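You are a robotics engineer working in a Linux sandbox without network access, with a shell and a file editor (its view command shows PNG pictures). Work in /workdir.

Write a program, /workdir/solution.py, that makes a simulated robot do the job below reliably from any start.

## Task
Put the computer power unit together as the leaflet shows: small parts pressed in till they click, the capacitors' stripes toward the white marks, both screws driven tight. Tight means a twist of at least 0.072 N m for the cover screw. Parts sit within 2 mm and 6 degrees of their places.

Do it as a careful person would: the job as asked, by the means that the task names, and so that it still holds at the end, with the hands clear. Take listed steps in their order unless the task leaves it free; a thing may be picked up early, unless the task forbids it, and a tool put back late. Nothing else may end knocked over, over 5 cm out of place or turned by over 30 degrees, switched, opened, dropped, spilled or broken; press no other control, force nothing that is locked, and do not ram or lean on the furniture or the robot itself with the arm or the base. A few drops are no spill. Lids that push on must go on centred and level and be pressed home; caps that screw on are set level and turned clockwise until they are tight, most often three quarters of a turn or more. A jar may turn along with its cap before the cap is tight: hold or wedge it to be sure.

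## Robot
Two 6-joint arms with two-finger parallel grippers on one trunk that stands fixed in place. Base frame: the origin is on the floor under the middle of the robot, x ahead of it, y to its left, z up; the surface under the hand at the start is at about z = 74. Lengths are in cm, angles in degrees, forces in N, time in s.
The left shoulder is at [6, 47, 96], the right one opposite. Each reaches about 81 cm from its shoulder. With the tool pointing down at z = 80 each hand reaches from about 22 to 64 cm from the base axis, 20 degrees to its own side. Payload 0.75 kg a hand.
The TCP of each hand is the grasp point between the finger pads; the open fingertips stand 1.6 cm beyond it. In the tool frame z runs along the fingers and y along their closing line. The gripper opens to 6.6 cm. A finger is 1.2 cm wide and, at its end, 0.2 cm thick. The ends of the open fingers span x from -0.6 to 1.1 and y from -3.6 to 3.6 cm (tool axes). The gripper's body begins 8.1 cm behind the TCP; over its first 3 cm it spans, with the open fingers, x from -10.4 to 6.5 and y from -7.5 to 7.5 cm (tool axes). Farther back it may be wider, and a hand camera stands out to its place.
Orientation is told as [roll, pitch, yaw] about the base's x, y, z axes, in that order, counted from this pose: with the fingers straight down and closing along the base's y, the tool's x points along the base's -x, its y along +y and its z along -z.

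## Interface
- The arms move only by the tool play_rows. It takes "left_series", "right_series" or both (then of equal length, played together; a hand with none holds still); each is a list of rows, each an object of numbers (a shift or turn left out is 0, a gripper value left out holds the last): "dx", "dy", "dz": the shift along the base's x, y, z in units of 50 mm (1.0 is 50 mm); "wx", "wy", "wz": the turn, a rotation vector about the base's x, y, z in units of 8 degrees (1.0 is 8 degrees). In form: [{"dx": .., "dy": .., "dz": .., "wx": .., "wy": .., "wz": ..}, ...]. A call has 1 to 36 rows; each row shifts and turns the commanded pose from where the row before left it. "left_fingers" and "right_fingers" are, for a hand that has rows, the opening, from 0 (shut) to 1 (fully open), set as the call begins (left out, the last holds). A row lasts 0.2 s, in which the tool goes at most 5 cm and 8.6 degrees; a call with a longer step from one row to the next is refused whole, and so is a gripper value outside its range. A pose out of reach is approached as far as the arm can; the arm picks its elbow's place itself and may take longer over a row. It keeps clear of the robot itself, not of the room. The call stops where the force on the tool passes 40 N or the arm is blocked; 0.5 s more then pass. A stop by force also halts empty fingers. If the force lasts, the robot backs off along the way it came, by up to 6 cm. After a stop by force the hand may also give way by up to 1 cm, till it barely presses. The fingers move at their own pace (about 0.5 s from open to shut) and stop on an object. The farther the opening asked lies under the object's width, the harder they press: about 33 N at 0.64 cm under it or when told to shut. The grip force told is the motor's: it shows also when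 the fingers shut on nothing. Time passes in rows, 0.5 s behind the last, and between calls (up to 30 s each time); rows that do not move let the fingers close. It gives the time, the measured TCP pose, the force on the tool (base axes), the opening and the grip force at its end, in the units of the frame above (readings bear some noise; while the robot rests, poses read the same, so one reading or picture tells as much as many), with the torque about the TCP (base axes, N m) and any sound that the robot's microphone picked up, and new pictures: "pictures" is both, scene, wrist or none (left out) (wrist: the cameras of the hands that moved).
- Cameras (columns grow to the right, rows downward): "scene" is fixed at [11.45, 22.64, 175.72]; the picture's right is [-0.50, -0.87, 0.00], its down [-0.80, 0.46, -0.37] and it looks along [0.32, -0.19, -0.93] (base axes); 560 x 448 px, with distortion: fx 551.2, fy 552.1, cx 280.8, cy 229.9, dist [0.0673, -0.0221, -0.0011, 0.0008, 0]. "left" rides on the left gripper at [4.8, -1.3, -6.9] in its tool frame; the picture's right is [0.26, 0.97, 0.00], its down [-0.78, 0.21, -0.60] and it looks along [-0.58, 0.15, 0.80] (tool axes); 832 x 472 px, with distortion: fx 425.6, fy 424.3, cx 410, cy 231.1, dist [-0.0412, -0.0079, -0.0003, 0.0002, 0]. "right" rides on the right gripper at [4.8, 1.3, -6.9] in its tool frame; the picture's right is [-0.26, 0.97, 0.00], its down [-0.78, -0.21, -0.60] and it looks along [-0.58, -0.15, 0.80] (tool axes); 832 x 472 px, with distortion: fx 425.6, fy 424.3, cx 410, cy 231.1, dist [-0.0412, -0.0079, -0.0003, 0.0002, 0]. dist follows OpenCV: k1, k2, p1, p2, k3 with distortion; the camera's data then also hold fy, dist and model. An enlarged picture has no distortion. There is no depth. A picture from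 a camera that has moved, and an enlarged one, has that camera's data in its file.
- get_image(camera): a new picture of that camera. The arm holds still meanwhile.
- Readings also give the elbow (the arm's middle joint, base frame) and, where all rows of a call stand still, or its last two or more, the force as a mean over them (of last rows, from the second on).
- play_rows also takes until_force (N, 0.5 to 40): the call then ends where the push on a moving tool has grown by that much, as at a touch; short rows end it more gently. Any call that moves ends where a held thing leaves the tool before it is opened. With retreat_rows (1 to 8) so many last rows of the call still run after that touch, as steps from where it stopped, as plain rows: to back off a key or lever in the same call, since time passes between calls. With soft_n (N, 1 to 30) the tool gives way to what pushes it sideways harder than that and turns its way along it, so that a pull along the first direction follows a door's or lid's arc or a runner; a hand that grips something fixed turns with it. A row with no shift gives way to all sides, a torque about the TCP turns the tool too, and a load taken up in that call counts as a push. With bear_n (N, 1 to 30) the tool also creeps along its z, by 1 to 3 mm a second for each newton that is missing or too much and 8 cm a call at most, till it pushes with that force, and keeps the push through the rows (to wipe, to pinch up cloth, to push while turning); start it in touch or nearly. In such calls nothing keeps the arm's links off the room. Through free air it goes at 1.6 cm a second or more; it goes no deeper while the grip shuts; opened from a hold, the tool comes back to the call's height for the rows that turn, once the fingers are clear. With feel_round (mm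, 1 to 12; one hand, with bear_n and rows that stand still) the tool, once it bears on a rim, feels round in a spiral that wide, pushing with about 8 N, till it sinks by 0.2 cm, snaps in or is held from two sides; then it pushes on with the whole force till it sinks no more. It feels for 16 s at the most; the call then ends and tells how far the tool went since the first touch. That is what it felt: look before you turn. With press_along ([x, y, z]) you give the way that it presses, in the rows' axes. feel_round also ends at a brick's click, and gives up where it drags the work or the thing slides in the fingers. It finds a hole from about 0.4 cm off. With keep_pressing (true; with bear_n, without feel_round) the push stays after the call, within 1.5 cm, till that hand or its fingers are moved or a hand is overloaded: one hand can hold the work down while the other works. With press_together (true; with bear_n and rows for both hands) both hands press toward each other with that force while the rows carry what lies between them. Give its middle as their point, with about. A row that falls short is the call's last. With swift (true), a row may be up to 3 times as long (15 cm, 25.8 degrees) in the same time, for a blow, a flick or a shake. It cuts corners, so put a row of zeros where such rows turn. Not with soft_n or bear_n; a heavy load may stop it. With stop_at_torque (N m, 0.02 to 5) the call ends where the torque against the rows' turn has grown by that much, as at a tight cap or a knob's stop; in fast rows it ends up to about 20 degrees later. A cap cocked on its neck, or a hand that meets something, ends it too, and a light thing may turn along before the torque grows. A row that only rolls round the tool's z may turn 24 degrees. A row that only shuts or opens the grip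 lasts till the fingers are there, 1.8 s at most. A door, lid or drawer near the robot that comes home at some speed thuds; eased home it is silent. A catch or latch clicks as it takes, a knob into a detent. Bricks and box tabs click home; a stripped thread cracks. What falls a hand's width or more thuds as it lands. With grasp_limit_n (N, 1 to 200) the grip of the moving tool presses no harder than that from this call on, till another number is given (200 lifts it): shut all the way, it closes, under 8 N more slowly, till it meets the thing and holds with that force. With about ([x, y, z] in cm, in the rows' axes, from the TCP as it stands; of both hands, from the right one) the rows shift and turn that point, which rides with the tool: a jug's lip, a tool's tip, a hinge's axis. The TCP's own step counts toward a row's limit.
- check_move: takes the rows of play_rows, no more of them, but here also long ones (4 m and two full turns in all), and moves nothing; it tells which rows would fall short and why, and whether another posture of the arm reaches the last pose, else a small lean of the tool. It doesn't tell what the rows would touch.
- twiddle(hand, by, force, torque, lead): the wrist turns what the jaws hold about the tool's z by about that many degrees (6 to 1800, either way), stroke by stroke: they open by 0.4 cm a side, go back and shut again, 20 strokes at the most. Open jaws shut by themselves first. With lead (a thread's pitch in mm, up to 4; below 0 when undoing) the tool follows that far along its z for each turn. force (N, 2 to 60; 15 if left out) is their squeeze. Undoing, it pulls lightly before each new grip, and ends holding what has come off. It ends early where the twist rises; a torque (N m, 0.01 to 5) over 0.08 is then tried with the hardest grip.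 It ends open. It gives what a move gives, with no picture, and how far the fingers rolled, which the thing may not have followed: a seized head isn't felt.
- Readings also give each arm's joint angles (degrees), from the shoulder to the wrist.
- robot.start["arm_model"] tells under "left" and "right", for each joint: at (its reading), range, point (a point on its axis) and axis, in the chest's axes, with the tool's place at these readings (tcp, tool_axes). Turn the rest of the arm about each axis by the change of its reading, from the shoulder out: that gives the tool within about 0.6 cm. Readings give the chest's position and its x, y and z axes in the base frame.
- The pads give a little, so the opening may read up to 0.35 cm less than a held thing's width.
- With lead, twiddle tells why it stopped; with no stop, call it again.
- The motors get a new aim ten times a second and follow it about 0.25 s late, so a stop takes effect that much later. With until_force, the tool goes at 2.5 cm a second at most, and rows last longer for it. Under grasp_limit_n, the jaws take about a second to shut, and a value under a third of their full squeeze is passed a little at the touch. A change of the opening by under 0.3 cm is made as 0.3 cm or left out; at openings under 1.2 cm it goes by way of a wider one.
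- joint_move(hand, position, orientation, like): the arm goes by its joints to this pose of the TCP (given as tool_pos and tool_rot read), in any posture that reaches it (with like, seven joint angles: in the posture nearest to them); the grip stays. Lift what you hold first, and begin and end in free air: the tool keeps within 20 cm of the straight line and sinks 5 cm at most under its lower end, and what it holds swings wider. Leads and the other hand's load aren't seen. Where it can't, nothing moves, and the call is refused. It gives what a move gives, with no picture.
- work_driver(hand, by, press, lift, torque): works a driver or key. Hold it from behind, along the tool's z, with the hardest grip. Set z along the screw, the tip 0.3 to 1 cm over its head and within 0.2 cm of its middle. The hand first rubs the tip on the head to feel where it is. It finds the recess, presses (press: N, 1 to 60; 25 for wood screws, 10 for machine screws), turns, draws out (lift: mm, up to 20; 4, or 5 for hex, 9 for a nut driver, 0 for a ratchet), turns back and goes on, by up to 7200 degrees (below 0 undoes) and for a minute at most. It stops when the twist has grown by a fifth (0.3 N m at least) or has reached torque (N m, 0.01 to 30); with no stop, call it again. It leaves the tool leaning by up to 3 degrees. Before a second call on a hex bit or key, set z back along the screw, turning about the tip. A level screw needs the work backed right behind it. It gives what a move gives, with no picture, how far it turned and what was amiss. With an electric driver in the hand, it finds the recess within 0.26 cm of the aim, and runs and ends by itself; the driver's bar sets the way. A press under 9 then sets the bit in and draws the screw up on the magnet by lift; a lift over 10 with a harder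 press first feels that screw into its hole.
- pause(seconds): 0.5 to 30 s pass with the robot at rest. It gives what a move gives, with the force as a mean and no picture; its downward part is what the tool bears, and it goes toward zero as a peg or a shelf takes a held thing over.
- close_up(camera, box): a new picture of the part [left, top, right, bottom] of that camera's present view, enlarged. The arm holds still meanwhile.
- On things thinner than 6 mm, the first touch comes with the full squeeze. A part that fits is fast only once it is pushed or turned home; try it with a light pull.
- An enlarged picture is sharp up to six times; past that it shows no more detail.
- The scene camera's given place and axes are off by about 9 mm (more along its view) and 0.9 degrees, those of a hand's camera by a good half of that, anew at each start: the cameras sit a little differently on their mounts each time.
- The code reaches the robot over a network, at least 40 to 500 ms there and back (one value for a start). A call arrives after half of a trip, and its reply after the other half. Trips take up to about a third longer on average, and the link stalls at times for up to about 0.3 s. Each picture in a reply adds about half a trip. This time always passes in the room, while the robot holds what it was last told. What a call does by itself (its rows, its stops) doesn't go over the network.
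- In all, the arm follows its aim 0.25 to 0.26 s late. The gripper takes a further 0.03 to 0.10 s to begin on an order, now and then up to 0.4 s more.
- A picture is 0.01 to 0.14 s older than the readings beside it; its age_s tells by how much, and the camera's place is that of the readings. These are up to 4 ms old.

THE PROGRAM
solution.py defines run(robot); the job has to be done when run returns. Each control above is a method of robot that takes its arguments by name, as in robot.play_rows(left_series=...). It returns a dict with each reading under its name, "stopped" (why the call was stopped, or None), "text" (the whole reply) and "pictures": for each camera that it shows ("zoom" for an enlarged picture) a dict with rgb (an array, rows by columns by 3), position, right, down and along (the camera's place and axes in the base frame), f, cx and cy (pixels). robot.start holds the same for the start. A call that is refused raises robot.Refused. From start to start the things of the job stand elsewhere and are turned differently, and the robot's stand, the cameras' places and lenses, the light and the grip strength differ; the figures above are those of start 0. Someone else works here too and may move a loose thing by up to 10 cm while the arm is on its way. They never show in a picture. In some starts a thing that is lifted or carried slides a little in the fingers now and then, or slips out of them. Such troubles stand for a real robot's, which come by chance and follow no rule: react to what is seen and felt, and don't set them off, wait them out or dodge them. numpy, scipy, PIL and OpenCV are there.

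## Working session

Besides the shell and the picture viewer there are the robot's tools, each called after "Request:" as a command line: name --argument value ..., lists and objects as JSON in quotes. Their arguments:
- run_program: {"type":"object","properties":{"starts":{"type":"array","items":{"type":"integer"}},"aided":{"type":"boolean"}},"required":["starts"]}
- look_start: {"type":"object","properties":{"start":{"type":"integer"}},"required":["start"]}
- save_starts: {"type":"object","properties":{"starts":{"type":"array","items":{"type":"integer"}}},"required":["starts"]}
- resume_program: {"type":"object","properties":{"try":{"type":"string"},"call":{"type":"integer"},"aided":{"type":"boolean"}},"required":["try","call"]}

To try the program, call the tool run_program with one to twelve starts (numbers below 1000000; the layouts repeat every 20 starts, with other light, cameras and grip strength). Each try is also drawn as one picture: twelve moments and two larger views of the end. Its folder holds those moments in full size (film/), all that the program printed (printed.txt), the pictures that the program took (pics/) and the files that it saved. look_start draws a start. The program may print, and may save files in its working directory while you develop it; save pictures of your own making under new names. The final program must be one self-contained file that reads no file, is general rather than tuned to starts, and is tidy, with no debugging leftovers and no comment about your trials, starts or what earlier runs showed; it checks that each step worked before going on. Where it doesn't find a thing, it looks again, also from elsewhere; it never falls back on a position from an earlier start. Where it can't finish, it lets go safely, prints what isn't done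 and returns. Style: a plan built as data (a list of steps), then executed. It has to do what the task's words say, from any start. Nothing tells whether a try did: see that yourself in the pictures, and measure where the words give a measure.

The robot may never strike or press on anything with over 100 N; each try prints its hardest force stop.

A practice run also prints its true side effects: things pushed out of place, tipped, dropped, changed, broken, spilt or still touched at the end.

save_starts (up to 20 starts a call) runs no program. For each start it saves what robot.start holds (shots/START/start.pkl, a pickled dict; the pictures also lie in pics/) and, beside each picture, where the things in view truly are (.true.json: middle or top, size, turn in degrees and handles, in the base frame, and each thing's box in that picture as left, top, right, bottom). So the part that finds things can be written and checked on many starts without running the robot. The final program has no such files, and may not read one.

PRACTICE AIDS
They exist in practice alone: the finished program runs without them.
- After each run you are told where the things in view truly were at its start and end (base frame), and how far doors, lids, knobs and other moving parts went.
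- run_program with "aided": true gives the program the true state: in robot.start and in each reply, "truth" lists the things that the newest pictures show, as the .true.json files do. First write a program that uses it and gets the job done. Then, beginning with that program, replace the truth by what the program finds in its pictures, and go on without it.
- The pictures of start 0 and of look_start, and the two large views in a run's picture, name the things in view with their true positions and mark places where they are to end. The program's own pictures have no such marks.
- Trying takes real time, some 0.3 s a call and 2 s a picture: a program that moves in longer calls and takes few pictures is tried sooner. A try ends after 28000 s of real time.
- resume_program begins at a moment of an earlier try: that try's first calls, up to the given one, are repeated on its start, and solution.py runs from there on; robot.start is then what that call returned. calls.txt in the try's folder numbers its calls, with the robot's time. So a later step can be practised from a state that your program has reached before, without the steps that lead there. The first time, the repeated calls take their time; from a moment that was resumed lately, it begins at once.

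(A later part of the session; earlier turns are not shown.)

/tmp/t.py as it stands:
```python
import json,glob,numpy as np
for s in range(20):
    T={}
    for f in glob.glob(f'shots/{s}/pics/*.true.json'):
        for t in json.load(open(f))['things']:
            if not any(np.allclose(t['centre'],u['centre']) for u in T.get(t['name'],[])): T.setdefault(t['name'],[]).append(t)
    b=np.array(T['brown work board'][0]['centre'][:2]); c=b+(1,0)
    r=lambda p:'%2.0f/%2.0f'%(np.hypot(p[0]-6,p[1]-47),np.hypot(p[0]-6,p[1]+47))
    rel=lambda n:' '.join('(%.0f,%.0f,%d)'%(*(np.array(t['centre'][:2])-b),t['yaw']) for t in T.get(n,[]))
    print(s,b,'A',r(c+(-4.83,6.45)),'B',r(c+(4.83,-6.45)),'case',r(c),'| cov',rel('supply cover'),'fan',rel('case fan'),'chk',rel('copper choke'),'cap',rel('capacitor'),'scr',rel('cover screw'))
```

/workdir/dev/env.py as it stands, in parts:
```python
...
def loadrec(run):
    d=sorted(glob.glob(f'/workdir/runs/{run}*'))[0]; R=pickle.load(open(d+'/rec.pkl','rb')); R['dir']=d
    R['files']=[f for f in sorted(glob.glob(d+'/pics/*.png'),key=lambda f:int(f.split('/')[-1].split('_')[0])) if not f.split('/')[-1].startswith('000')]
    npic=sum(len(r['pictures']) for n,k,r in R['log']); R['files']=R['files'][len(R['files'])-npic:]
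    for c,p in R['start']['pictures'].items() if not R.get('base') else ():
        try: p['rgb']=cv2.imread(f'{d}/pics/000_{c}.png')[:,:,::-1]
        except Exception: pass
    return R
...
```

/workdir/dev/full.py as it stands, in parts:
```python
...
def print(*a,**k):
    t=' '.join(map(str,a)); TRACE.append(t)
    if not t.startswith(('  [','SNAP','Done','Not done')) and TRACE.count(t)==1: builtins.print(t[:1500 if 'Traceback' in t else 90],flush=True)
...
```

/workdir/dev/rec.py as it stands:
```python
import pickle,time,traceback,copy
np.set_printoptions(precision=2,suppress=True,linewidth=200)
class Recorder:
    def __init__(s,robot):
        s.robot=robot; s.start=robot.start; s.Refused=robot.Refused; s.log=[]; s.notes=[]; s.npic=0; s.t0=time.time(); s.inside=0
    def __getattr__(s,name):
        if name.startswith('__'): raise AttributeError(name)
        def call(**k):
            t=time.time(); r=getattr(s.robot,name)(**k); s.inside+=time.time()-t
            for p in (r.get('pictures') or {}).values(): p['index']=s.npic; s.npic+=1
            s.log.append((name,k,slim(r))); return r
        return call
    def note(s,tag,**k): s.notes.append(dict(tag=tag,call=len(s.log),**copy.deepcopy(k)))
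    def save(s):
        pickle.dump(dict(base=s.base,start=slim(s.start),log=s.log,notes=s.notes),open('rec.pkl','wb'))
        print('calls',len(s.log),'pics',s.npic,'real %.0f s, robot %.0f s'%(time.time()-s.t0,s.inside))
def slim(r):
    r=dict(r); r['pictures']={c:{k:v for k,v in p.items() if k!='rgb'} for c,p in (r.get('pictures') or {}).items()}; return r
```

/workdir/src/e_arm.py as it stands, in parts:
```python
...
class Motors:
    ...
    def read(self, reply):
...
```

```bash
cd /workdir && for d in runs/04[0-3]_start*; do echo "== $d"; awk '/SNAP s14/{f=1} f' $d/trace.txt 2>/dev/null| grep -E "twists.*F 10|twists.*F 0|STROKE|ease at|Setback" | awk '/ease at/{n++; next} {if(n){print "     eases",n; n=0} print}' | cut -c1-170 | sed 's/np\.//g' | head -24; done 2>/dev/null | head -150
```

```text
== runs/040_start1
== runs/041_start23
== runs/042_start31
== runs/043_start32
Setback: the right hand finds no clear way.
Setback: the right hand finds no clear way.
Setback: the right hand finds no clear way.
Setback: the right hand finds no clear way.
Setback: the right hand finds no clear way.
Setback: the right hand finds no clear way.
Setback: the right hand finds no clear way.
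Setback: the right hand finds no clear way.
== runs/043_start33
  [1308 t2626] twists from 130 F 0.0 [0.02 0.15 0.15 0.17 0.09 0.17 0.21 0.12 0.17 0.13 0.11 0.13 0.1  0.14]
  [1345 t2685] twists from 130 F 10 [0.29 0.39 0.46]
     eases 1
  [1348 t2690] STROKE (True, int64(15))
  [1359 t2708] twists from 45 F 0.0 [0.1  0.12 0.04 0.06 0.12 0.12 0.09 0.1  0.13 0.05]
  [1425 t2805] twists from 45 F 10 [0.08 0.12 0.09 0.09 0.08 0.13 0.13 0.1  0.15 0.03]
     eases 1
  [1428 t2810] STROKE (False_, int64(50))
  [1485 t2933] twists from 45 F 0.0 [ 0.1   0.11  0.08  0.12  0.15  0.12  0.1   0.17  0.   -0.02]
  [1526 t2996] twists from 45 F 10 [ 0.12  0.13  0.11  0.07 -0.01  0.16  0.17  0.29  0.29  0.3 ]
     eases 16
Setback: the bit does not come out of the screw.
  [1597 t3156] twists from 45 F 0.0 [ 0.09  0.11  0.12  0.09  0.12  0.15  0.15  0.13  0.02 -0.02]
  [1636 t3216] twists from 45 F 10 [0.11 0.15 0.15 0.1  0.12 0.13 0.1  0.01 0.06 0.14]
     eases 16
Setback: the bit does not come out of the screw.
Setback: the driver has slipped.
Setback: the driver has slipped.
Setback: the driver has slipped.
Setback: the driver has slipped.
Setback: the driver has slipped.
Setback: the driver has slipped.
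Setback: the driver has slipped.
Setback: the driver has slipped.
== runs/043_start34
  [1377 t2764] twists from 135 F 0.0 [-0.08  0.18  0.15  0.08  0.16  0.15  0.19  0.12  0.17  0.13  0.17  0.15  0.14  0.15]
  [1428 t2836] twists from 135 F 10 [0.07 0.15 0.09 0.28 0.33 0.39 0.43 0.5 ]
     eases 1
  [1431 t2841] STROKE (True, int64(40))
  [1443 t2857] twists from 130 F 0.0 [0.06 0.18 0.1  0.16 0.2  0.17 0.13 0.16 0.17 0.08]
  [1508 t2950] twists from 130 F 10 [0.16 0.2  0.21 0.16 0.18 0.2  0.13 0.13 0.14 0.1 ]
     eases 1
  [1511 t2955] STROKE (False_, int64(50))
  [1574 t3080] twists from 120 F 0.0 [0.14 0.17 0.18 0.15 0.17 0.19 0.19 0.14 0.1  0.04 0.06 0.13 0.1  0.12 0.15 0.1  0.09 0.11 0.16 0.15 0.14 0.06]
  [1631 t3163] twists from 120 F 10 [0.02 0.13 0.11 0.13 0.21 0.19 0.21 0.26 0.25 0.16 0.17 0.42 0.45]
     eases 1
  [1634 t3168] STROKE (True_, int64(65))
== runs/043_start35
== runs/043_start36
  [1166 t2422] twists from 120 F 0.0 [0.06 0.13 0.15 0.15 0.15 0.16 0.16 0.14 0.17 0.15 0.12 0.17]
  [1225 t2506] twists from 120 F 10 [0.01 0.15 0.2  0.2  0.14 0.11 0.12 0.11 0.18 0.11 0.08 0.04]
     eases 1
  [1228 t2511] STROKE (False, int64(60))
  [1280 t2625] twists from 120 F 0.0 [0.11 0.14 0.2  0.17 0.15 0.17 0.14 0.16 0.17 0.14 0.15 0.17]
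  [1318 t2683] twists from 120 F 10 [0.02 0.32 0.32 0.3  0.38 0.33 0.46]
     eases 1
  [1321 t2688] STROKE (True, int64(35))
  [1343 t2715] twists from 115 F 0.0 [ 0.19  0.18  0.17  0.15  0.16  0.19 -0.03  0.13  0.13  0.07  0.1   0.13  0.12  0.13  0.16  0.13  0.14  0.12  0.13  0.08]
  [1439 t2853] twists from 115 F 10 [-0.03  0.08  0.02  0.1   0.14  0.18  0.21  0.2   0.29  0.27  0.33  0.44]
     eases 1
  [1442 t2858] STROKE (True_, int64(60))
== runs/043_start37
  [1427 t2837] twists from 95 F 0.0 [0.18 0.15 0.2  0.18 0.16 0.17 0.1  0.17 0.11 0.1  0.03 0.11 0.09 0.1  0.14 0.15 0.17 0.17 0.12 0.14 0.15 0.11]
  [1476 t2910] twists from 95 F 10 [0.18 0.15 0.16 0.18 0.17 0.1  0.13 0.09 0.13 0.1  0.05 0.06 0.13 0.08 0.23 0.22 0.3  0.35 0.4 ]
     eases 1
  [1479 t2915] STROKE (True_, int64(95))
  [1499 t2943] twists from 100 F 0.0 [0.16 0.17 0.09 0.19 0.15 0.11 0.11 0.1  0.06 0.11 0.12 0.07 0.01 0.14 0.13 0.14 0.14 0.15]
  [1537 t3003] twists from 100 F 10 [0.08 0.15 0.15 0.2  0.18 0.12 0.05 0.1  0.08 0.22 0.31 0.35 0.29 0.48]
     eases 1
  [1540 t3008] STROKE (True_, int64(70))
== runs/043_start38
== runs/043_start39
== runs/043_start40
  [1374 t2772] twists from 100 F 0.0 [0.14 0.17 0.13 0.16 0.15 0.13 0.14 0.04 0.08 0.07 0.1  0.11 0.15 0.17 0.12 0.16]
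  [1427 t2854] twists from 100 F 10 [0.12 0.08 0.09 0.09 0.1  0.11 0.13 0.04 0.12 0.13 0.16 0.13 0.27 0.23 0.33 0.42]
     eases 1
  [1430 t2859] STROKE (True, int64(80))
  [1454 t2890] twists from 100 F 0.0 [0.17 0.15 0.14 0.15 0.16 0.17 0.17 0.18 0.1  0.05 0.03 0.1  0.09 0.13 0.1  0.13 0.11 0.17 0.13 0.15 0.15 0.1 ]
  [1497 t2954] twists from 100 F 10 [0.13 0.17 0.16 0.12 0.16 0.13 0.08 0.06 0.09 0.02 0.04 0.05 0.18 0.21 0.24 0.3  0.33 0.4  0.42]
     eases 1
  [1500 t2959] STROKE (True_, int64(95))
== runs/043_start41
  [1316 t2470] twists from 110 F 0.0 [0.16 0.25 0.19 0.19 0.12 0.08 0.13 0.06 0.09 0.14 0.16 0.16 0.19 0.16 0.17 0.18]
  [1360 t2535] twists from 110 F 10 [0.2  0.3  0.33 0.37 0.3  0.31 0.34 0.39 0.52]
     eases 2
  [1364 t2541] STROKE (True_, int64(45))
  [1378 t2558] twists from 125 F 0.0 [0.04 0.19 0.17 0.18 0.21 0.05 0.21 0.2  0.19 0.15 0.11 0.1 ]
  [1407 t2598] twists from 125 F 10 [0.04 0.21 0.28 0.39 0.34 0.38 0.44 0.46]
     eases 2
  [1411 t2604] STROKE (True, int64(40))
== runs/043_start42
  [1320 t2819] twists from 130 F 0.0 [0.04 0.01 0.18 0.18 0.17 0.09 0.16 0.19 0.25 0.15 0.18 0.17 0.13 0.2 ]
  [1383 t2911] twists from 130 F 10 [0.05 0.11 0.24 0.24 0.33 0.43]
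     eases 2
  [1387 t2918] STROKE (True_, int64(30))
  [1401 t2936] twists from 130 F 0.0 [0.03 0.04 0.21 0.17 0.17 0.2  0.2  0.2  0.21 0.19 0.18 0.1 ]
  [1444 t3006] twists from 130 F 10 [0.2  0.3  0.32 0.37 0.39 0.4  0.4  0.46]
     eases 3
  [1449 t3014] STROKE (True, int64(40))
== runs/043_start43
  [1428 t2854] twists from 115 F 0.0 [0.03 0.09 0.11 0.15 0.18 0.1  0.14 0.13 0.11 0.12 0.16 0.12]
  [1457 t2899] twists from 115 F 10 [0.07 0.25 0.29 0.32 0.36 0.34 0.36 0.42]
     eases 2
  [1461 t2906] STROKE (True, int64(40))
  [1485 t2934] twists from 110 F 0.0 [0.08 0.13 0.11 0.16 0.15 0.12 0.13 0.04 0.09 0.05 0.09 0.11 0.11 0.14 0.11 0.13 0.12 0.07 0.11 0.1  0.13 0.07]
  [1552 t3033] twists from 110 F 10 [0.13 0.09 0.14 0.12 0.07 0.09 0.15 0.2  0.17 0.17 0.17 0.29 0.37]
     eases 3
  [1557 t3041] STROKE (True, int64(65))
```

```bash
cd /workdir && export OMP_NUM_THREADS=1 OPENBLAS_NUM_THREADS=1 && cat > /tmp/a.py <<'E'
exec(open('/workdir/dev/t.py').read())
R=loadrec('043_start33')
for lo,hi in ((1422,1429),(1522,1545),(1633,1655)):
  for i in range(lo,hi):
    n,k,r=R['log'][i]
    if 'right_tool_pos' in r: print(i+1,n,len(k.get('right_series',[])),np.array(r['right_tool_pos']),np.array(r['right_tool_rot']),'F',np.array(r.get('right_mean force',r['right_force'])).round(),'M',np.array(r['right_moment']),r['right_gripper_width'],np.array(r['right_joint angles']).round(1))
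  print()
E
python3 /tmp/a.py
```

```text
1423 play_rows 2 [ 33.06   7.42 100.72] [ 10.  -54.9  -6. ] F [ -2. -14.  12.] M [-0.64 -0.13  0.1 ] 3.03 [ 78.5  40.2   0.   55.6 -55.5  72.2  91.6]
1424 play_rows 2 [ 33.04   7.5  100.7 ] [ 11.1 -52.8 -12.3] F [ -1. -13.  12.] M [-0.56 -0.3   0.15] 3.03 [ 78.5  44.1   0.   47.4 -53.1  78.6  91.7]
1425 play_rows 2 [ 32.8   7.8 100.7] [  9.9 -53.8 -14.7] F [ -2. -16.   9.] M [0.   0.02 0.03] 3.03 [ 79.2  48.9   0.   39.  -53.9  84.6  90.6]
1426 play_rows 3 [ 32.99   7.71 100.67] [  8.7 -56.6  -3.5] F [ 2. 18.  2.] M [ 0.17  0.27 -0.16] 3.0 [ 78.9  40.2   0.   56.6 -57.4  71.2  91.5]
1427 play_rows 7 [ 33.47   7.75 102.32] [ 10.8 -55.3  -6. ] F [ -4. -19.  -4.] M [ 0.13 -0.13  0.01] 3.0 [ 78.2  40.2   0.   52.9 -55.2  72.7  89.1]
1428 play_rows 5 [ 33.58   7.86 104.45] [ 12.3 -55.3  -7.5] F [ -4. -11.  -6.] M [ 0.1  -0.14  0.02] 3.0 [ 78.1  40.1   0.   48.9 -54.4  74.6  86.5]
1429 play_rows 3 [ 34.     7.54 103.99] [  8.4 -55.1  -3.5] F [ 2. 16.  2.] M [ 0.06 -0.13 -0.1 ] 3.0 [ 77.5  40.1   0.   49.5 -53.9  74.5  84.3]

1523 play_rows 2 [ 33.6    7.17 100.61] [ 13.8 -55.7  -3.9] F [ -0. -12.  15.] M [-0.52 -0.02  0.17] 2.96 [ 77.4  35.5   0.   64.9 -57.9  63.3  94.1]
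1524 play_rows 2 [ 33.82   6.96 100.64] [ 14.3 -54.2  -9.9] F [  0. -13.  16.] M [-0.58 -0.56  0.29] 2.96 [ 77.5  38.4   0.   58.9 -55.7  69.3  94.6]
1525 play_rows 2 [ 33.61   7.06 100.62] [ 13.9 -54.9 -14.5] F [  0. -14.  16.] M [-0.68 -0.06  0.29] 2.96 [ 78.3  42.3   0.   52.3 -56.1  75.8  95.5]
1526 play_rows 2 [ 33.49   7.12 100.61] [ 14.1 -55.4 -19.6] F [ -1. -16.  12.] M [-0.64  0.01  0.3 ] 2.96 [ 78.8  46.8   0.   44.3 -56.3  82.2  95.7]
1527 play_rows 3 [ 33.48   7.4  100.61] [ 14.  -56.7  -8.1] F [ 1. 10.  1.] M [-0.05  0.15 -0.17] 2.96 [ 78.3  38.5   0.   60.1 -58.7  68.3  95.5]
1528 play_rows 6 [ 33.73   7.38 100.89] [ 13.3 -55.3  -8.5] F [ -3. -14.  -4.] M [ 0.14 -0.13  0.07] 2.96 [ 77.8  39.3   0.   57.4 -56.5  69.9  93.5]
1529 play_rows 4 [ 33.7    7.47 100.94] [ 13.6 -55.1  -8.6] F [ 3.  9. -3.] M [0.06 0.11 0.02] 2.96 [ 77.8  39.2   0.   57.3 -56.3  69.8  93.5]
1530 play_rows 4 [ 33.64   7.26 101.04] [ 14.  -55.   -9.3] F [ 5. 19. -1.] M [-0.02 -0.09  0.01] 2.96 [ 77.9  38.8   0.   57.8 -56.3  69.9  94. ]
1531 play_rows 4 [ 33.86   7.3  101.05] [ 14.4 -55.   -9.5] F [ 2. 12. -1.] M [ 0.07  0.16 -0.13] 2.96 [ 77.6  38.8   0.   57.9 -56.3  69.4  94. ]
1532 play_rows 5 [ 33.92   7.64 100.97] [ 13.5 -55.1  -8.7] F [ -4. -19.  -3.] M [ 0.14 -0.07  0.02] 2.96 [ 77.7  40.    0.   55.9 -56.1  70.2  92.9]
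1533 play_rows 6 [ 33.23   7.36 100.87] [ 13.7 -55.   -8.9] F [ 5. 20. -1.] M [-0.03  0.11  0.  ] 2.96 [ 78.3  38.8   0.   58.2 -56.4  70.   94.3]
1534 play_rows 7 [ 33.56   7.11 100.89] [ 14.  -54.7  -8.7] F [ 1. 16. -2.] M [-0.02  0.16 -0.17] 2.96 [ 77.8  38.    0.   59.4 -56.2  68.9  94.3]
1535 play_rows 8 [ 34.08   7.81 100.91] [ 13.6 -55.1  -8.8] F [ -4. -19.  -3.] M [0.12 0.13 0.04] 2.96 [ 77.5  40.5   0.   55.1 -55.9  70.2  92.6]
1536 play_rows 8 [ 33.14   7.59 100.94] [ 13.6 -54.9  -9. ] F [ 5. 20.  0.] M [-0.05  0.02  0.08] 2.96 [ 78.4  39.5   0.   56.6 -56.1  70.8  93.7]
1537 play_rows 9 [ 33.61   6.59 100.87] [ 13.8 -54.9  -8.8] F [ 3. 18. -0.] M [-0.07  0.09 -0.08] 2.96 [ 77.7  37.1   0.   61.2 -56.7  68.6  95.1]
1538 play_rows 10 [ 34.52   7.65 100.87] [ 13.2 -54.9  -8.4] F [ -4. -18.  -2.] M [-0.03  0.11 -0.01] 2.92 [ 77.   40.4   0.   55.2 -55.7  69.8  92. ]
1539 play_rows 10 [ 33.04   8.12 100.92] [ 13.6 -54.9  -8.7] F [ -1. -12.  -1.] M [0.04 0.14 0.13] 2.92 [ 78.6  40.7   0.   54.7 -55.9  71.2  93. ]
1540 play_rows 12 [ 33.     6.41 100.86] [ 13.7 -54.6  -8.8] F [ 4. 19. -1.] M [-0.1   0.12 -0.06] 2.92 [ 78.2  36.4   0.   62.3 -56.5  68.9  95.7]
1541 play_rows 13 [ 34.85   7.09 100.87] [ 13.5 -54.9  -8.6] F [ -5. -18.  -4.] M [0.16 0.17 0.06] 2.92 [ 76.5  39.1   0.   57.6 -56.   68.7  92.8]
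1542 play_rows 13 [ 33.55   8.61 100.92] [ 13.5 -55.1  -8.6] F [ -4. -19.  -3.] M [ 0.1   0.05 -0.01] 2.92 [ 78.3  42.3   0.   51.8 -55.6  71.7  91.6]
1543 play_rows 14 [ 32.48   6.67 100.83] [ 13.3 -54.7  -8.6] F [ 4. 20.  0.] M [-0.13  0.1  -0.03] 2.92 [ 78.9  36.9   0.   61.4 -56.4  69.9  95.6]
1544 play_rows 36 [ 34.05 -22.26  96.34] [ 28.7  21.8 134. ] F [ 8. 10. -2.] M [ 0.09 -0.15 -0.04] 2.92 [ 49.8  25.4   0.   79.9 -16.6 106.1 -78.7]
1545 play_rows 21 [ 28.5  -30.    99.58] [  10.1  -52.  -161.8] F [ 6.  6. -2.] M [-0.01 -0.24 -0.03] 2.92 [  34.9   20.1    0.    90.3    3.7  122.2 -167.9]

1634 play_rows 2 [ 33.83   7.04 100.77] [ 10.7 -52.2  -6.6] F [ -0. -16.  20.] M [-0.52 -0.54  0.01] 2.85 [ 77.1  39.4   0.   55.6 -52.4  71.3  90. ]
1635 play_rows 2 [ 32.97   7.65 100.62] [  9.8 -52.5  -9.5] F [ -1. -16.  20.] M [-0.42 -0.02  0.06] 2.81 [ 78.5  43.6   0.   48.4 -52.6  77.4  90.3]
1636 play_rows 2 [ 33.07   7.51 100.59] [ 10.7 -52.4 -15.4] F [ -4. -15.  19.] M [0.06 0.07 0.14] 2.81 [ 78.6  47.6   0.   41.  -52.6  83.4  91.3]
1637 play_rows 4 [ 33.26   7.51 100.63] [ 10.6 -53.6  -5.4] F [ 1. 20.  2.] M [ 0.46  0.47 -0.22] 2.81 [ 77.9  39.5   0.   56.5 -54.2  70.5  90.9]
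1638 play_rows 6 [ 33.16   7.6  100.8 ] [  9.  -52.6  -4.4] F [ -2. -11.  -2.] M [ 0.11 -0.07  0.08] 2.81 [ 77.9  40.3   0.   53.9 -52.6  72.3  88.6]
1639 play_rows 5 [ 33.09   7.66 100.76] [  8.8 -52.6  -4. ] F [ -3. -18.  -3.] M [0.23 0.11 0.03] 2.81 [ 78.   40.4   0.   53.9 -52.5  72.2  88.4]
1640 play_rows 5 [ 32.97   7.48 100.96] [  9.5 -52.5  -4.8] F [ 2.  3. -2.] M [0.06 0.15 0.05] 2.81 [ 78.   39.8   0.   54.6 -52.5  72.2  89. ]
1641 play_rows 6 [ 33.06   7.51 100.79] [  8.9 -52.3  -3.9] F [ -4. -16.  -3.] M [0.13 0.13 0.14] 2.81 [ 77.9  39.8   0.   54.8 -52.2  71.8  88.5]
1642 play_rows 6 [ 33.19   7.86 100.62] [  7.9 -52.6  -3.5] F [ -4. -21.  -2.] M [-0.17  0.18  0.03] 2.81 [ 77.9  41.5   0.   52.1 -52.2  73.2  87.5]
1643 play_rows 6 [ 32.91   7.56 100.65] [  8.9 -52.5  -4.3] F [ 6. 22. -1.] M [ 0.07 -0.21 -0.02] 2.81 [ 78.1  40.2   0.   54.4 -52.5  72.3  89. ]
1644 play_rows 8 [ 32.92   7.47 100.63] [  9.4 -52.3  -4.2] F [ 3. 21.  0.] M [ 0.02  0.2  -0.08] 2.81 [ 78.   39.4   0.   55.8 -52.4  71.2  89.2]
1645 play_rows 9 [ 33.45   8.   100.61] [  7.6 -52.4  -3.2] F [ -5. -19.  -3.] M [-0.12  0.3   0.14] 2.81 [ 77.7  42.1   0.   50.9 -51.9  73.4  86.6]
1646 play_rows 8 [ 32.79   7.72 100.7 ] [  8.5 -52.7  -4.3] F [ 6. 19. -0.] M [-0.06  0.    0.02] 2.81 [ 78.4  40.9   0.   53.1 -52.6  73.2  88.6]
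1647 play_rows 9 [ 32.6    7.27 100.61] [ 10.3 -52.   -5. ] F [ 5. 24. -2.] M [ 0.42  0.13 -0.05] 2.81 [ 78.2  38.5   0.   57.3 -52.5  70.9  90.4]
1648 play_rows 12 [ 33.62   8.02 100.61] [  7.9 -52.4  -2.9] F [ -7. -20.  -5.] M [-0.03  0.09  0.02] 2.81 [ 77.5  41.7   0.   51.6 -51.9  72.5  86.6]
1649 play_rows 9 [ 32.99   8.   100.75] [  7.7 -52.8  -4. ] F [ -3. -22.  -4.] M [-0.21 -0.14  0.08] 2.81 [ 78.3  42.3   0.   50.5 -52.4  74.5  87.4]
1650 play_rows 10 [ 31.97   7.12 100.55] [ 10.  -52.2  -4.9] F [ 5. 23. -2.] M [ 0.37  0.17 -0.07] 2.77 [ 78.9  38.    0.   58.4 -52.8  71.1  91.2]
1651 play_rows 16 [ 33.5    7.75 100.65] [  8.7 -52.1  -3.2] F [ -7. -18.  -5.] M [0.2  0.12 0.  ] 2.77 [ 77.4  40.4   0.   53.7 -51.8  71.4  87.3]
1652 play_rows 10 [ 33.67   8.37 100.62] [  6.1 -52.6  -2.6] F [ -4. -25.  -4.] M [-0.47  0.11  0.04] 2.77 [ 77.7  44.4   0.   46.8 -51.8  75.5  84.8]
1653 play_rows 14 [ 31.79   7.08 100.79] [  8.9 -52.4  -4.3] F [ 5. 21. -0.] M [0.01 0.12 0.06] 2.77 [ 79.2  38.3   0.   57.5 -52.9  72.3  90.6]
1654 play_rows 36 [ 33.59 -21.59  96.48] [ 28.6  18.9 136. ] F [ 7. 12. -2.] M [ 0.08 -0.17  0.03] 2.77 [ 50.3  25.1   0.   79.5 -15.  105.8 -81.1]
1655 play_rows 21 [ 27.73 -30.26 100.07] [   6.5  -51.6 -158. ] F [ 9.  7. -2.] M [-0.13 -0.1  -0.03] 2.77 [  34.9   17.9    0.    92.2    4.3  121.6 -169.8]
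```

```bash
cd /workdir && awk '/SNAP s13/{f=1} f' runs/043_start39/trace.txt | cut -c1-220 > /tmp/t.txt; wc -l /tmp/t.txt; head -8 /tmp/t.txt; echo ...; grep -n "Setback" /tmp/t.txt; tail -50 /tmp/t.txt
```

```text
72 /tmp/t.txt
SNAP s13 call 1053
Done: set the second screw in its hole.
  [1055 t2185] travel right (5.98 -6.55 13.03|-148 86 19) q [ 39  53  40  14  83 -84] cpu 0.1
  [1055 t2185] turned 0
  [1057 t2185] look rwz reg 0.71/1529 pic 259
  [1058 t2189] trim left [ 0.    0.03  0.23  0.07 -0.14  0.19]
  [1059 t2190] lower left [-0.04 -0.   -0.26 -0.64 -0.02 -0.68] F [3.9 0.1 7.6]
  [1063 t2207] turned 165
...
45:Setback: the right hand cannot reach that far.
  [1094 t2286] lower left [-0.01 -0.05 -0.19 -0.18 -0.63 -0.11] F [6.3 5.4 5.6]
  [1098 t2304] turned 824
  [1099 t2304] look rz reg 0.82/569 pic 264
  [1101 t2308] trim left [-0.07 -0.01 -0.18  0.31 -0.45  0.36]
  [1102 t2310] lower left [-0.13 -0.06 -0.22 -0.08 -0.47 -0.59] F [9.8 9.1 6.6]
  [1106 t2327] turned 989
  [1107 t2327] look rz reg 0.83/458 pic 265
  [1108 t2329] trim left [-0.01 -0.05 -0.07 -0.51 -0.21 -0.53]
  [1109 t2331] lower left [-0.12 -0.03 -0.2  -0.27 -0.18  0.25] F [-8.1 -4.2  2.3]
  [1113 t2348] turned 1154
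  [1114 t2348] look rz reg 0.84/428 pic 266
  [1118 t2356] trim left [ 0.01  0.04 -0.1  -0.32  0.01 -0.25]
  [1119 t2357] lower left [-0.25 -0.15 -0.18 -0.5   0.12  0.1 ] F [-15.  -11.8   0.6]
  [1123 t2374] turned 1319
  [1124 t2374] look rz reg 0.83/506 pic 267
  [1130 t2384] trim left [ 0.03  0.04 -0.13 -0.18 -0.5   0.26]
  [1131 t2386] lower left [-0.2  -0.07 -0.17 -0.67 -0.01 -0.66] F [4.6 4.4 4.1]
  [1135 t2403] turned 1484
  [1136 t2403] look rz reg 0.82/532 pic 268
  [1146 t2420] trim left [ 0.11  0.09 -0.03  0.05 -1.04  0.58]
  [1147 t2422] lower left [-0.01  0.02 -0.17 -0.42 -0.55 -0.54] F [3.6 3.6 3.5]
  [1149 t2431] PLAY right False: right hand out of reach, approached as far as the arm can: row 29 (row 29: joint 2 at its end (1 is at the shoulder); short by 0.3 cm and 4.0 degrees)
Setback: the right hand cannot reach that far.
^^
  File "solution.py", line 2374, in run_down
    travel(scene, arm, about(centre(2.5), first, hold), 2.2)
    ~~~~~~^^^^^^^^^^^^^^^^^^^^^^^^^^^^^^^^^^^^^^^^^^^^^^^^^^
  File "solution.py", line 2695, in new
    t=time.process_time(); r=old(*a,**k); m=tell(r,time.process_time()-t,*a,**k)
                             ~~~^^^^^^^^
  File "solution.py", line 1772, in travel
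    carry_to(scene, arm, goal, opening)
    ~~~~~~~~^^^^^^^^^^^^^^^^^^^^^^^^^^^
  File "solution.py", line 1752, in carry_to
    path = way_to(arm, goal, scene.terrain(arm), outline)
  File "solution.py", line 1114, in way_to
    for up in stairs(start, near) for down in stairs(goal, near) for rise in (0, 4, 8, 13, 19, 27)]
              ~~~~~~^^^^^^^^^^^^^
  File "solution.py", line 1108, in stairs
    fine = (fine | (lifts == 0)) & np.isfinite(joints).all(1) & (terrain.clearance(tools, outline, margin) > 0)
                                                                 ~~~~~~~~~~~~~~~~~^^^^^^^^^^^^^^^^^^^^^^^^
  File "solution.py", line 1050, in clearance
    return self.room(points, outline[:, 3].astype(int) + extra).min(1)
           ~~~~~~~~~^^^^^^^^^^^^^^^^^^^^^^^^^^^^^^^^^^^^^^^^^^^
  File "solution.py", line 1045, in room
    return points[..., 2] - self.grown[(np.clip(grades, 0, len(MARGINS) - 1), *self.cells(points))]
                            ~~~~~~~~~~^^^^^^^^^^^^^^^^^^^^^^^^^^^^^^^^^^^^^^^^^^^^^^^^^^^^^^^^^^^^^
IndexError: index -9223372036854775808 is out of bounds for axis 1 with size 800

calls 1150 pics 269 real 2995 s, robot 2235 s
```

```bash
cd /workdir && export OMP_NUM_THREADS=1 OPENBLAS_NUM_THREADS=1 && sed -n '80,131p' src/a_geom.py; grep -n "Setback\|PLAY" runs/043_start39/trace.txt | cut -c1-260; cat > /tmp/a.py <<'E'
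exec(open('/workdir/dev/t.py').read())
R=loadrec('043_start39')
for i in list(range(1125,1135))+list(range(1146,1150)):
    n,k,r=R['log'][i]
    if 'right_tool_pos' in r: print(i+1,n,len(k.get('right_series',[])),np.array(r['right_tool_pos']),np.array(r['right_tool_rot']),r['right_gripper_width'],np.array(r['right_joint angles']).round(1))
print(R['start']['arm_model']['right'])
E
python3 /tmp/a.py
```

```text
# ---------------------------------------------------------------- kinematics

UPPER_ARM, UPPER_ARM_BEND, FOREARM, HAND = 30.585, 11.227, 30.0, 19.97
JOINT_LOW = np.array([-175.0, -104.0, 2.0, -175.0, -105.0, -175.0])
JOINT_HIGH = np.array([175.0, 70.0, 178.0, 175.0, 126.0, 175.0])


class Kinematics:
    """Joint angles to tool pose and back, for one arm."""

    def __init__(self, shoulder, sense):
        self.shoulder = np.asarray(shoulder, float)
        self.sense = sense

    def chain(self, q):
        """The tool pose, and the point and axis of each joint."""
        s = self.sense
        base = turn(s * q[0] * Z)
        elbow = self.shoulder + UPPER_ARM * base @ turn((q[1] + UPPER_ARM_BEND) * Y)[:, 2]
        fore = base @ turn((q[1] + q[2]) * Y) @ turn(s * q[3] * Z)
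        wrist = elbow + FOREARM * fore[:, 2]
        tool = fore @ turn(q[4] * Y) @ turn(s * q[5] * Z)
        points = np.array([self.shoulder, self.shoulder, elbow, wrist, wrist, wrist])
        axes = np.array([s * Z, base[:, 1], base[:, 1], s * fore[:, 2], fore[:, 1], s * tool[:, 2]])
        return pose(wrist + HAND * tool[:, 2], tool), points, axes

    def forward(self, q):
        return self.chain(q)[0]

    def jacobian(self, q):
        tool, points, axes = self.chain(q)
        return np.vstack([np.radians(np.cross(axes, tool[:3, 3] - points)).T, axes.T])

    def backward(self, tools):
        """Joint angles with the elbow up for a pose or a stack of poses; NaN where out of reach."""
        wrist = tools[..., :3, 3] - HAND * tools[..., :3, 2] - self.shoulder
        reach = np.linalg.norm(wrist, axis=-1)
        reach = np.where((reach > 8.0) & (reach < UPPER_ARM + FOREARM), reach, np.nan)
        swing = np.arctan2(wrist[..., 1], wrist[..., 0])
        slope = np.arccos(wrist[..., 2] / reach)
        upper = slope - np.arccos((UPPER_ARM**2 + reach**2 - FOREARM**2) / (2 * UPPER_ARM * reach))
        lower = slope + np.arccos((FOREARM**2 + reach**2 - UPPER_ARM**2) / (2 * FOREARM * reach))
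        outward = np.stack([np.cos(swing), np.sin(swing), 0 * swing], -1)
        along = outward * np.sin(lower)[..., None] + Z * np.cos(lower)[..., None]
        across = np.cross(Z, outward)
        rest = np.stack([np.cross(across, along), across, along], -2) @ tools[..., :3, :3]
        bend = np.arccos(np.clip(rest[..., 2, 2], -1, 1))
        twist = np.arctan2(rest[..., 1, 2], rest[..., 0, 2])
        roll = np.arctan2(rest[..., 2, 1], -rest[..., 2, 0])
        upper = upper - np.radians(UPPER_ARM_BEND)
        s = self.sense
        return np.degrees(np.stack([s * swing, upper, lower - upper, s * twist, bend, s * roll], -1))
85:  [217 t359] PLAY left True: heard: snap
119:  [275 t483] PLAY left False: stopped in row 9 (left hand): the held thing left the tool; the commanded pose is now the measured one
120:Setback: the left hand was stopped on its way.
173:  [368 t681] PLAY left True: heard: snap
194:  [415 t761] PLAY left True: heard: snap
265:  [556 t1042] PLAY left True: heard: snap
310:  [637 t1215] PLAY left True: heard: snap
474:  [969 t1973] PLAY left False: stopped in row 30 (left hand): the held thing left the tool; the commanded pose is now the measured one
479:  [975 t1992] PLAY left False: stopped in row 24 (left hand): the held thing left the tool; the commanded pose is now the measured one
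561:  [1149 t2431] PLAY right False: right hand out of reach, approached as far as the arm can: row 29 (row 29: joint 2 at its end (1 is at the shoulder); short by 0.3 cm and 4.0 degrees)
562:Setback: the right hand cannot reach that far.
1126 play_rows 4 [48.41 -5.74 85.89] [ -2.1 -14.6 122.7] 2.17 [ 39.5  54.3   0.   42.3  14.4  79.8 -85.1]
1127 play_rows 4 [48.27 -5.6  85.95] [ -2.1 -15.2 123.5] 2.17 [ 39.4  54.3   0.   42.2  15.1  80.  -86. ]
1128 play_rows 4 [48.41 -5.8  85.93] [ -1.8 -14.6 122.7] 2.17 [ 39.4  54.4   0.   42.   14.5  80.3 -85.2]
1129 play_rows 4 [48.28 -5.62 85.95] [ -2.  -15.2 123.2] 2.17 [ 39.4  54.4   0.   42.1  15.1  80.1 -85.7]
1130 play_rows 4 [48.31 -5.71 85.93] [ -1.8 -15.  122.7] 2.17 [ 39.4  54.4   0.   42.1  14.8  80.2 -85.3]
1131 play_rows 5 [48.53 -5.62 85.47] [ -2.5 -15.1 123.8] 2.2 [ 39.3  54.9   0.   42.   14.9  79.3 -86.5]
1132 play_rows 4 [48.4  -5.68 85.47] [ -2.  -15.1 123.4] 0.78 [ 39.3  54.9   0.   42.   15.   79.8 -86.1]
1133 play_rows 30 [48.33 -5.41 85.5 ] [  0.1 -14.7 -46.1] 0.78 [ 49.4  64.1   0.   23.8 -14.6  93.3  94.7]
1134 play_rows 3 [48.33 -5.42 85.51] [ -0.1 -14.7 -46.4] 2.15 [ 49.3  64.9   0.   22.2 -14.6  94.3  94.8]
1135 play_rows 31 [48.38 -5.76 86.11] [ -2.7 -14.5 123. ] 2.17 [ 39.5  53.6   0.   43.3  14.3  79.1 -85.4]
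1147 play_rows 5 [48.35 -5.69 85.48] [ -1.9 -15.2 123.5] 2.17 [ 39.3  54.9   0.   42.   15.1  79.9 -86.2]
1148 play_rows 4 [48.37 -5.69 85.49] [ -1.9 -15.2 123.4] 0.75 [ 39.3  54.9   0.   42.   15.1  79.8 -86.2]
1149 play_rows 30 [48.47 -5.27 85.59] [ -2.  -14.8 -39.2] 0.75 [ 49.4  68.4   0.   15.2 -15.   97.9  87. ]
1150 play_rows 3 [48.55 -5.18 85.57] [ -1.8 -14.9 -39.5] 2.15 [ 49.4  70.    0.   12.  -15.1  99.3  86.8]
{'at': [52.83, 20.98, 0.01, 64.05, 0.05, 96.23, 52.52], 'range': [[-175.0, 175.0], [-104.0, 70.0], [0.0, 0.0], [2.0, 178.0], [-175.0, 175.0], [-105.0, 126.0], [-175.0, 175.0]], 'point': [[6.0, -47.0, -4.8], [6.0, -47.0, 0.0], [6.0, -47.0, 0.0], [15.85, -34.01, 25.88], [27.89, -18.13, 27.61], [33.91, -10.19, 28.47], [33.76, -10.37, 18.0]], 'axis': [[0.0, 0.0, 1.0], [-0.7968, 0.6042, 0.0], [0.0, 0.0, 0.0], [-0.7968, 0.6042, 0.0], [0.602, 0.7938, 0.0865], [-0.7969, 0.6042, 0.0008], [-0.014, -0.0171, -0.9998]], 'slides': [False, False, False, False, False, False, False], 'tcp': [33.64, -10.54, 8.5], 'tool_axes': [[-0.9999, -0.0046, 0.0133], [-0.0048, 0.9998, -0.017], [-0.0132, -0.0171, -0.9998]]}
```

```bash
cd /workdir && awk '/SNAP s6/{f=1} f' runs/043_start38/trace.txt | cut -c1-200 | head -70; echo; awk '/SNAP s7/{f=1} f' runs/043_start35/trace.txt | cut -c1-200 | head -60
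```

```text
SNAP s6 call 484
Done: press in the first capacitor.
  [487 t812] travel left (-9.40 -0.65 20.81|159 -57 34) q [  59   29   72  -11   56 -157] cpu 0.1
  [488 t812] look lw reg 0.78/841 pic 148
  [489 t812] look lz reg 0.88/505 capacitor 2 0.91/135 (-12.00 -0.18 1.08|59 -72 52) pic 149
  [491 t817] travel left (-9.82 3.42 9.15|151 57 -8) q [ 50  34  85  14  46 -98] cpu 0.1
  [493 t817] look lwz reg 0.83/2239 capacitor 2 0.86/145 (-12.01 -0.21 1.08|59 -73 52) pic 151
  [493 t817] examined capacitor 2 (-12.26 -3.96 1.12|-83 -59 -81)
  [496 t836] PLAN capacitor 2 left lean 7>7 w2.2 final False to (-9.32 -4.75 1.14|-23 -88 -21) cpu 16
  [497 t839] travel left (-11.35 -0.92 5.45|142 103 -9) q [ 56  50  61   4  64 -54] cpu 0.1
  [499 t839] look lwz reg 0.81/1870 capacitor 2 0.87/297 (-13.22 -4.00 1.12|-83 -59 -81) pic 153
  [501 t844] trim left [ 0.07  0.   -0.18  0.09 -0.09  0.55]
  [502 t844] look lz reg 0.77/941 capacitor 2 0.86/166 (-13.24 -3.98 1.14|-83 -59 -81) pic 154
  [505 t849] trim left [-0.01  0.05  0.14 -0.24 -0.13 -0.16]
  [506 t851] trim left [ 0.04 -0.08  0.08 -0.65 -0.17  0.85]
  [509 t856] look lz reg 0.84/549 capacitor 2 0.85/195 (-13.47 -3.81 3.68|-83 -58 -81) ray [-0.14 -0.77 -0.63] pic 155
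  [509 t856] picked capacitor 2 opening 2.07
  [510 t861] travel left (-11.76 -3.44 4.54|44 167 -1) q [62 54 54 -7 66 34] cpu 0.1
  [512 t861] look lwz reg 0.80/847 capacitor 2 0.82/324 (-10.19 -4.73 3.66|-22 -89 -22) ray [ 0.74 -0.27 -0.61] pic 157
  [515 t867] trim left [-0.06  0.06  0.11 -0.11  0.61  0.23]
  [520 t874] look lwz reg 0.81/1421 capacitor 2 0.84/310 (-10.13 -4.73 1.16|-26 -87 -18) pic 159
  [522 t879] travel left (-12.27 -2.20 20.77|32 -155 26) q [51 40 53 25 80 71] cpu 0.1
  [523 t879] look lw reg 0.80/1218 pic 160
  [524 t879] look lz reg 0.85/655 capacitor 2 0.91/205 (-10.10 -4.75 1.11|-26 -87 -18) pic 161
  [526 t884] travel left (-15.41 -1.24 9.71|58 159 -7) q [64 38 75 -7 56 26] cpu 0.1
  [528 t884] look lwz reg 0.80/1731 capacitor 2 0.84/230 (-10.10 -4.75 1.14|-26 -87 -18) pic 163
  [528 t884] examined capacitor 2 (-9.14 -4.71 1.14|-26 -87 -18)
  [531 t904] PLAN capacitor 2 left lean 45>45 w2.1 final False to (-10.61 10.59 0.00|-0 -0 -120) cpu 17
  [532 t908] travel left (-12.15 -3.16 5.91|33 131 -14) q [ 70  40  92 -72  29  99] cpu 0.1
  [534 t908] look lwz reg 0.73/1968 capacitor 2 0.87/261 (-10.11 -4.75 1.11|-26 -87 -17) pic 165
  [537 t914] trim left [ 0.04  0.02 -0.24  0.15  0.27  0.02]
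  [538 t914] look lz reg 0.62/734 capacitor 2 0.84/215 (-10.10 -4.75 1.11|-27 -87 -17) pic 166
  [538 t914] trim left [ 0.04 -0.02 -0.   -0.13  0.38 -0.01]
  [539 t917] trim left [ 0.03 -0.08 -0.11 -0.04  0.49  0.04]
  [542 t922] look lz reg 0.74/798 capacitor 2 0.83/236 (-10.16 -4.85 3.90|-27 -87 -18) ray [ 0.91 -0.38 -0.17] pic 167
  [542 t922] picked capacitor 2 opening 2.04
  [543 t930] travel left (-11.42 9.81 5.49|-134 -68 -54) q [ 66  51  70 -39  85 -48] cpu 0.3
  [545 t930] look lwz reg 0.78/1018 capacitor 2 0.73/394 (-11.84 10.50 1.83|-0 1 -119) ray [ 0.18  0.07 -0.98] pic 169
  [546 t933] trim left [-0.06 -0.17 -0.12 -0.05  0.14 -0.34]
  [551 t940] look lwz reg 0.80/1311 capacitor 2 0.78/286 (-11.49 10.60 0.02|0 -0 -117) pic 171
  [553 t945] travel left (-12.12 12.38 22.62|-143 -83 -31) q [ 60  26  72 -23  93 -60] cpu 0.1
  [554 t945] look lw reg 0.82/879 pic 172
  [555 t945] look lz reg 0.87/549 capacitor 2 0.85/166 (-11.51 10.64 0.02|0 -0 -117) pic 173
  [557 t949] travel left (-9.95 9.85 13.20|-145 -58 -24) q [ 59  44  61 -22  94 -76] cpu 0.1
  [559 t949] look lwz reg 0.79/1189 capacitor 2 0.86/249 (-11.53 10.66 0.04|0 0 -118) pic 175
  [559 t949] examined capacitor 2 (-10.56 10.67 0.13|-0 0 -118)
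  [562 t952] PLAN capacitor 2 left lean 23>22 w2.1 final True to (5.36 3.28 1.16|-0 0 0) cpu 0
  [564 t961] travel left (-10.09 11.12 7.51|82 -137 16) q [40 31 94 26 53 85] cpu 0.1
  [566 t961] look lwz reg 0.84/1348 capacitor 2 0.86/239 (-11.54 10.64 0.04|0 1 -118) pic 177
  [567 t964] trim left [-0.12  0.03 -0.44  0.11 -0.04  0.14]
  [568 t964] look lz reg 0.82/633 capacitor 2 0.86/142 (-11.54 10.63 0.02|0 0 -118) pic 178
  [568 t964] trim left [-0.05 -0.06  0.    0.13 -0.19  0.28]
  [569 t967] trim left [-0.03 -0.03 -0.1   0.16 -0.   -0.09]
  [572 t971] look lz reg 0.82/163 capacitor 2 0.85/238 (-11.84 10.85 2.40|-0 1 -118) ray [-0.06  0.15 -0.99] pic 179
  [572 t971] picked capacitor 2 opening 2.06
  [575 t985] travel left (4.80 3.34 7.59|176 0 34) q [  49   57   45  -19   63 -125] cpu 0.4
  [577 t985] look lwz reg 0.74/2315 capacitor 2 0.86/278 (4.39 3.22 3.63|-1 1 -0) ray [-0.12 -0.13 -0.98] pic 181
  [578 t988] trim left [ 0.    0.02  0.21 -0.24  0.02  0.22]
  [579 t988] look lz reg 0.71/1125 capacitor 2 0.84/140 (4.24 3.24 1.79|-0 0 -0) ray [-0.11 -0.11 -0.99] pic 182
  [581 t992] trim left [-0.02  0.04  0.04 -0.17 -0.17  0.17]
  [586 t999] touch left [-0.07  0.14 -0.29  0.23  0.06 -0.66] F [ 8.1 -8.8 10.9]
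  [587 t999] look lz reg 0.69/1064 capacitor 2 0.82/129 (4.36 3.18 1.19|-0 -1 1) ray [-0.1  -0.12 -0.99] pic 183
  [595 t1011] pressed clicked 0
  [596 t1011] look lz reg 0.64/1102 capacitor 2 0.61/130 (4.02 3.08 1.41|-0 2 1) ray [-0.13 -0.12 -0.98] pic 184
  [600 t1027] travel left (5.13 3.36 9.34|-85 149 -20) q [ 44  57  40  -5  67 104] cpu 0.1
  [602 t1027] look lwz reg 0.67/2243 capacitor 2 0.29/273 (4.47 3.46 1.31|-4 -0 -1) pic 186
Setback: the capacitor 2 is not where it was.
  [604 t1033] travel left (3.10 3.40 23.58|111 -125 38) q [ 41  39  49  12  67 121] cpu 0.1
  [605 t1033] look lw reg 0.77/1267 pic 187
  [606 t1033] look lz reg 0.69/1685 capacitor 2 0.25/158 (4.47 3.34 1.36|-3 -0 -1) pic 188

SNAP s7 call 567
Done: press in the second capacitor.
  [570 t1237] travel left (12.39 32.55 26.52|-169 -29 -36) q [  22   17   78  -17   67 -134] cpu 0.1
  [571 t1237] look lw reg 0.77/489 pic 158
  [573 t1246] travel left (5.66 32.75 17.35|54 153 14) q [ 23  11 104 -14  49  -8] cpu 0.1
  [575 t1246] look lwz reg 0.80/365 fan 0.90/365 (12.38 31.60 -0.03|0 -0 81) pic 160
  [575 t1246] examined fan (13.39 31.52 -0.01|0 -0 81)
  [578 t1249] PLAN fan left lean 30>30 w2.5 final True to (-1.16 -6.08 1.90|-0 0 0) cpu 0
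  [579 t1255] travel left (13.16 30.78 11.71|-118 -103 -32) q [ 28  47  59 -28  86 -65] cpu 0.1
  [581 t1255] look lwz reg 0.87/463 fan 0.64/257 (12.37 31.60 -0.01|-0 -0 81) pic 162
  [584 t1263] trim left [-0.02  0.    0.3  -0.33  0.28 -0.53]
  [585 t1263] look lz reg 0.85/194 fan 0.66/133 (12.36 31.61 -0.01|-0 -0 81) pic 163
  [587 t1267] trim left [ 0.07  0.02  0.07 -0.3  -0.21 -0.09]
  [591 t1275] trim left [ 0.01  0.03 -0.03 -0.5  -0.28  0.14]
  [594 t1280] look lz reg 0.88/186 fan 0.79/125 (11.96 31.81 2.38|1 -0 81) ray [ 0.04  0.04 -1.  ] pic 164
  [594 t1280] picked fan opening 2.41
  [596 t1287] travel left (-1.80 -5.40 19.56|173 1 46) q [  64   53   31  -26   82 -115] cpu 0.1
  [598 t1287] look lwz reg 0.75/1181 fan 0.69/252 (-2.04 -5.61 11.26|-1 1 0) ray [ 0.02 -0.06 -1.  ] pic 166
  [603 t1300] trim left [-0.02  0.03  0.04  0.32  0.14 -0.17]
  [604 t1300] look lz reg 0.74/489 fan 0.66/137 (-2.27 -5.67 8.98|-0 0 0) ray [ 0.03 -0.05 -1.  ] pic 167
  [606 t1304] trim left [-0.03 -0.    0.11  0.25  0.   -0.21]
  [608 t1310] trim left [-0.04 -0.01  0.08  0.34 -0.01 -0.31]
  [609 t1310] look lz reg 0.69/447 fan 0.47/130 (-2.26 -6.05 5.47|-0 0 0) ray [ 0.03 -0.05 -1.  ] pic 168
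  [611 t1310] look lwz reg 0.71/869 fan 0.54/241 (-1.95 -6.14 5.56|-1 -3 1) ray [ 0.05 -0.06 -1.  ] pic 170
  [621 t1333] trim left [-0.01  0.03 -0.21  0.53 -0.7  -0.15]
  [627 t1350] PLAY left False: stops so far: 1, the hardest at 40 N | stopped in row 7 (left hand): the force on the tool passed its limit at 40 N (the readings are from after the stop); the commanded
  [632 t1362] trim left [-1.41 -0.22 -0.91  0.69  1.19 -0.76]
  [644 t1383] touch left [-2.26 -0.15 -0.04  1.29  0.8  -1.34] F [ 8.1 14.8 18. ]
  [645 t1383] look lz reg 0.62/555 fan 0.40/68 (-0.07 -5.95 1.67|-1 1 1) ray [ 0.   -0.06 -1.  ] pic 171
  [647 t1383] look lwz reg 0.64/1072 fan 0.55/148 (0.23 -5.84 1.61|-1 -1 -1) ray [ 0.02 -0.05 -1.  ] pic 173
  [656 t1408] trim left [-0.06  0.1   0.19  0.57 -0.3   0.24]
  [657 t1408] look lz reg 0.72/452 fan 0.37/137 (-2.09 -6.05 5.40|0 -0 1) ray [ 0.   -0.04 -1.  ] pic 174
  [659 t1408] look lwz reg 0.72/807 fan 0.36/242 (-2.42 -5.98 5.26|1 2 1) ray [-0.02 -0.04 -1.  ] pic 176
Setback: the fan has turned in the fingers.
Setback: the left hand finds no clear way.
Setback: the left hand finds no clear way.
Setback: the left hand finds no clear way.
Setback: the left hand finds no clear way.
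Could not slide in the fan: the left hand finds no clear way.
Not done: slide in the fan; have the screws within reach still; put on the cover; set the first screw in its hole; run the first screw down; set the second screw in its hole; run the second screw down
Setback: the left hand finds no clear way.
Setback: the left hand finds no clear way.
Setback: the left hand finds no clear way.
Setback: the left hand finds no clear way.
The hands are not clear: the left hand finds no clear way.
The hands are not clear: the left hand finds no clear way.
calls 667 pics 177 real 1687 s, robot 1084 s
```

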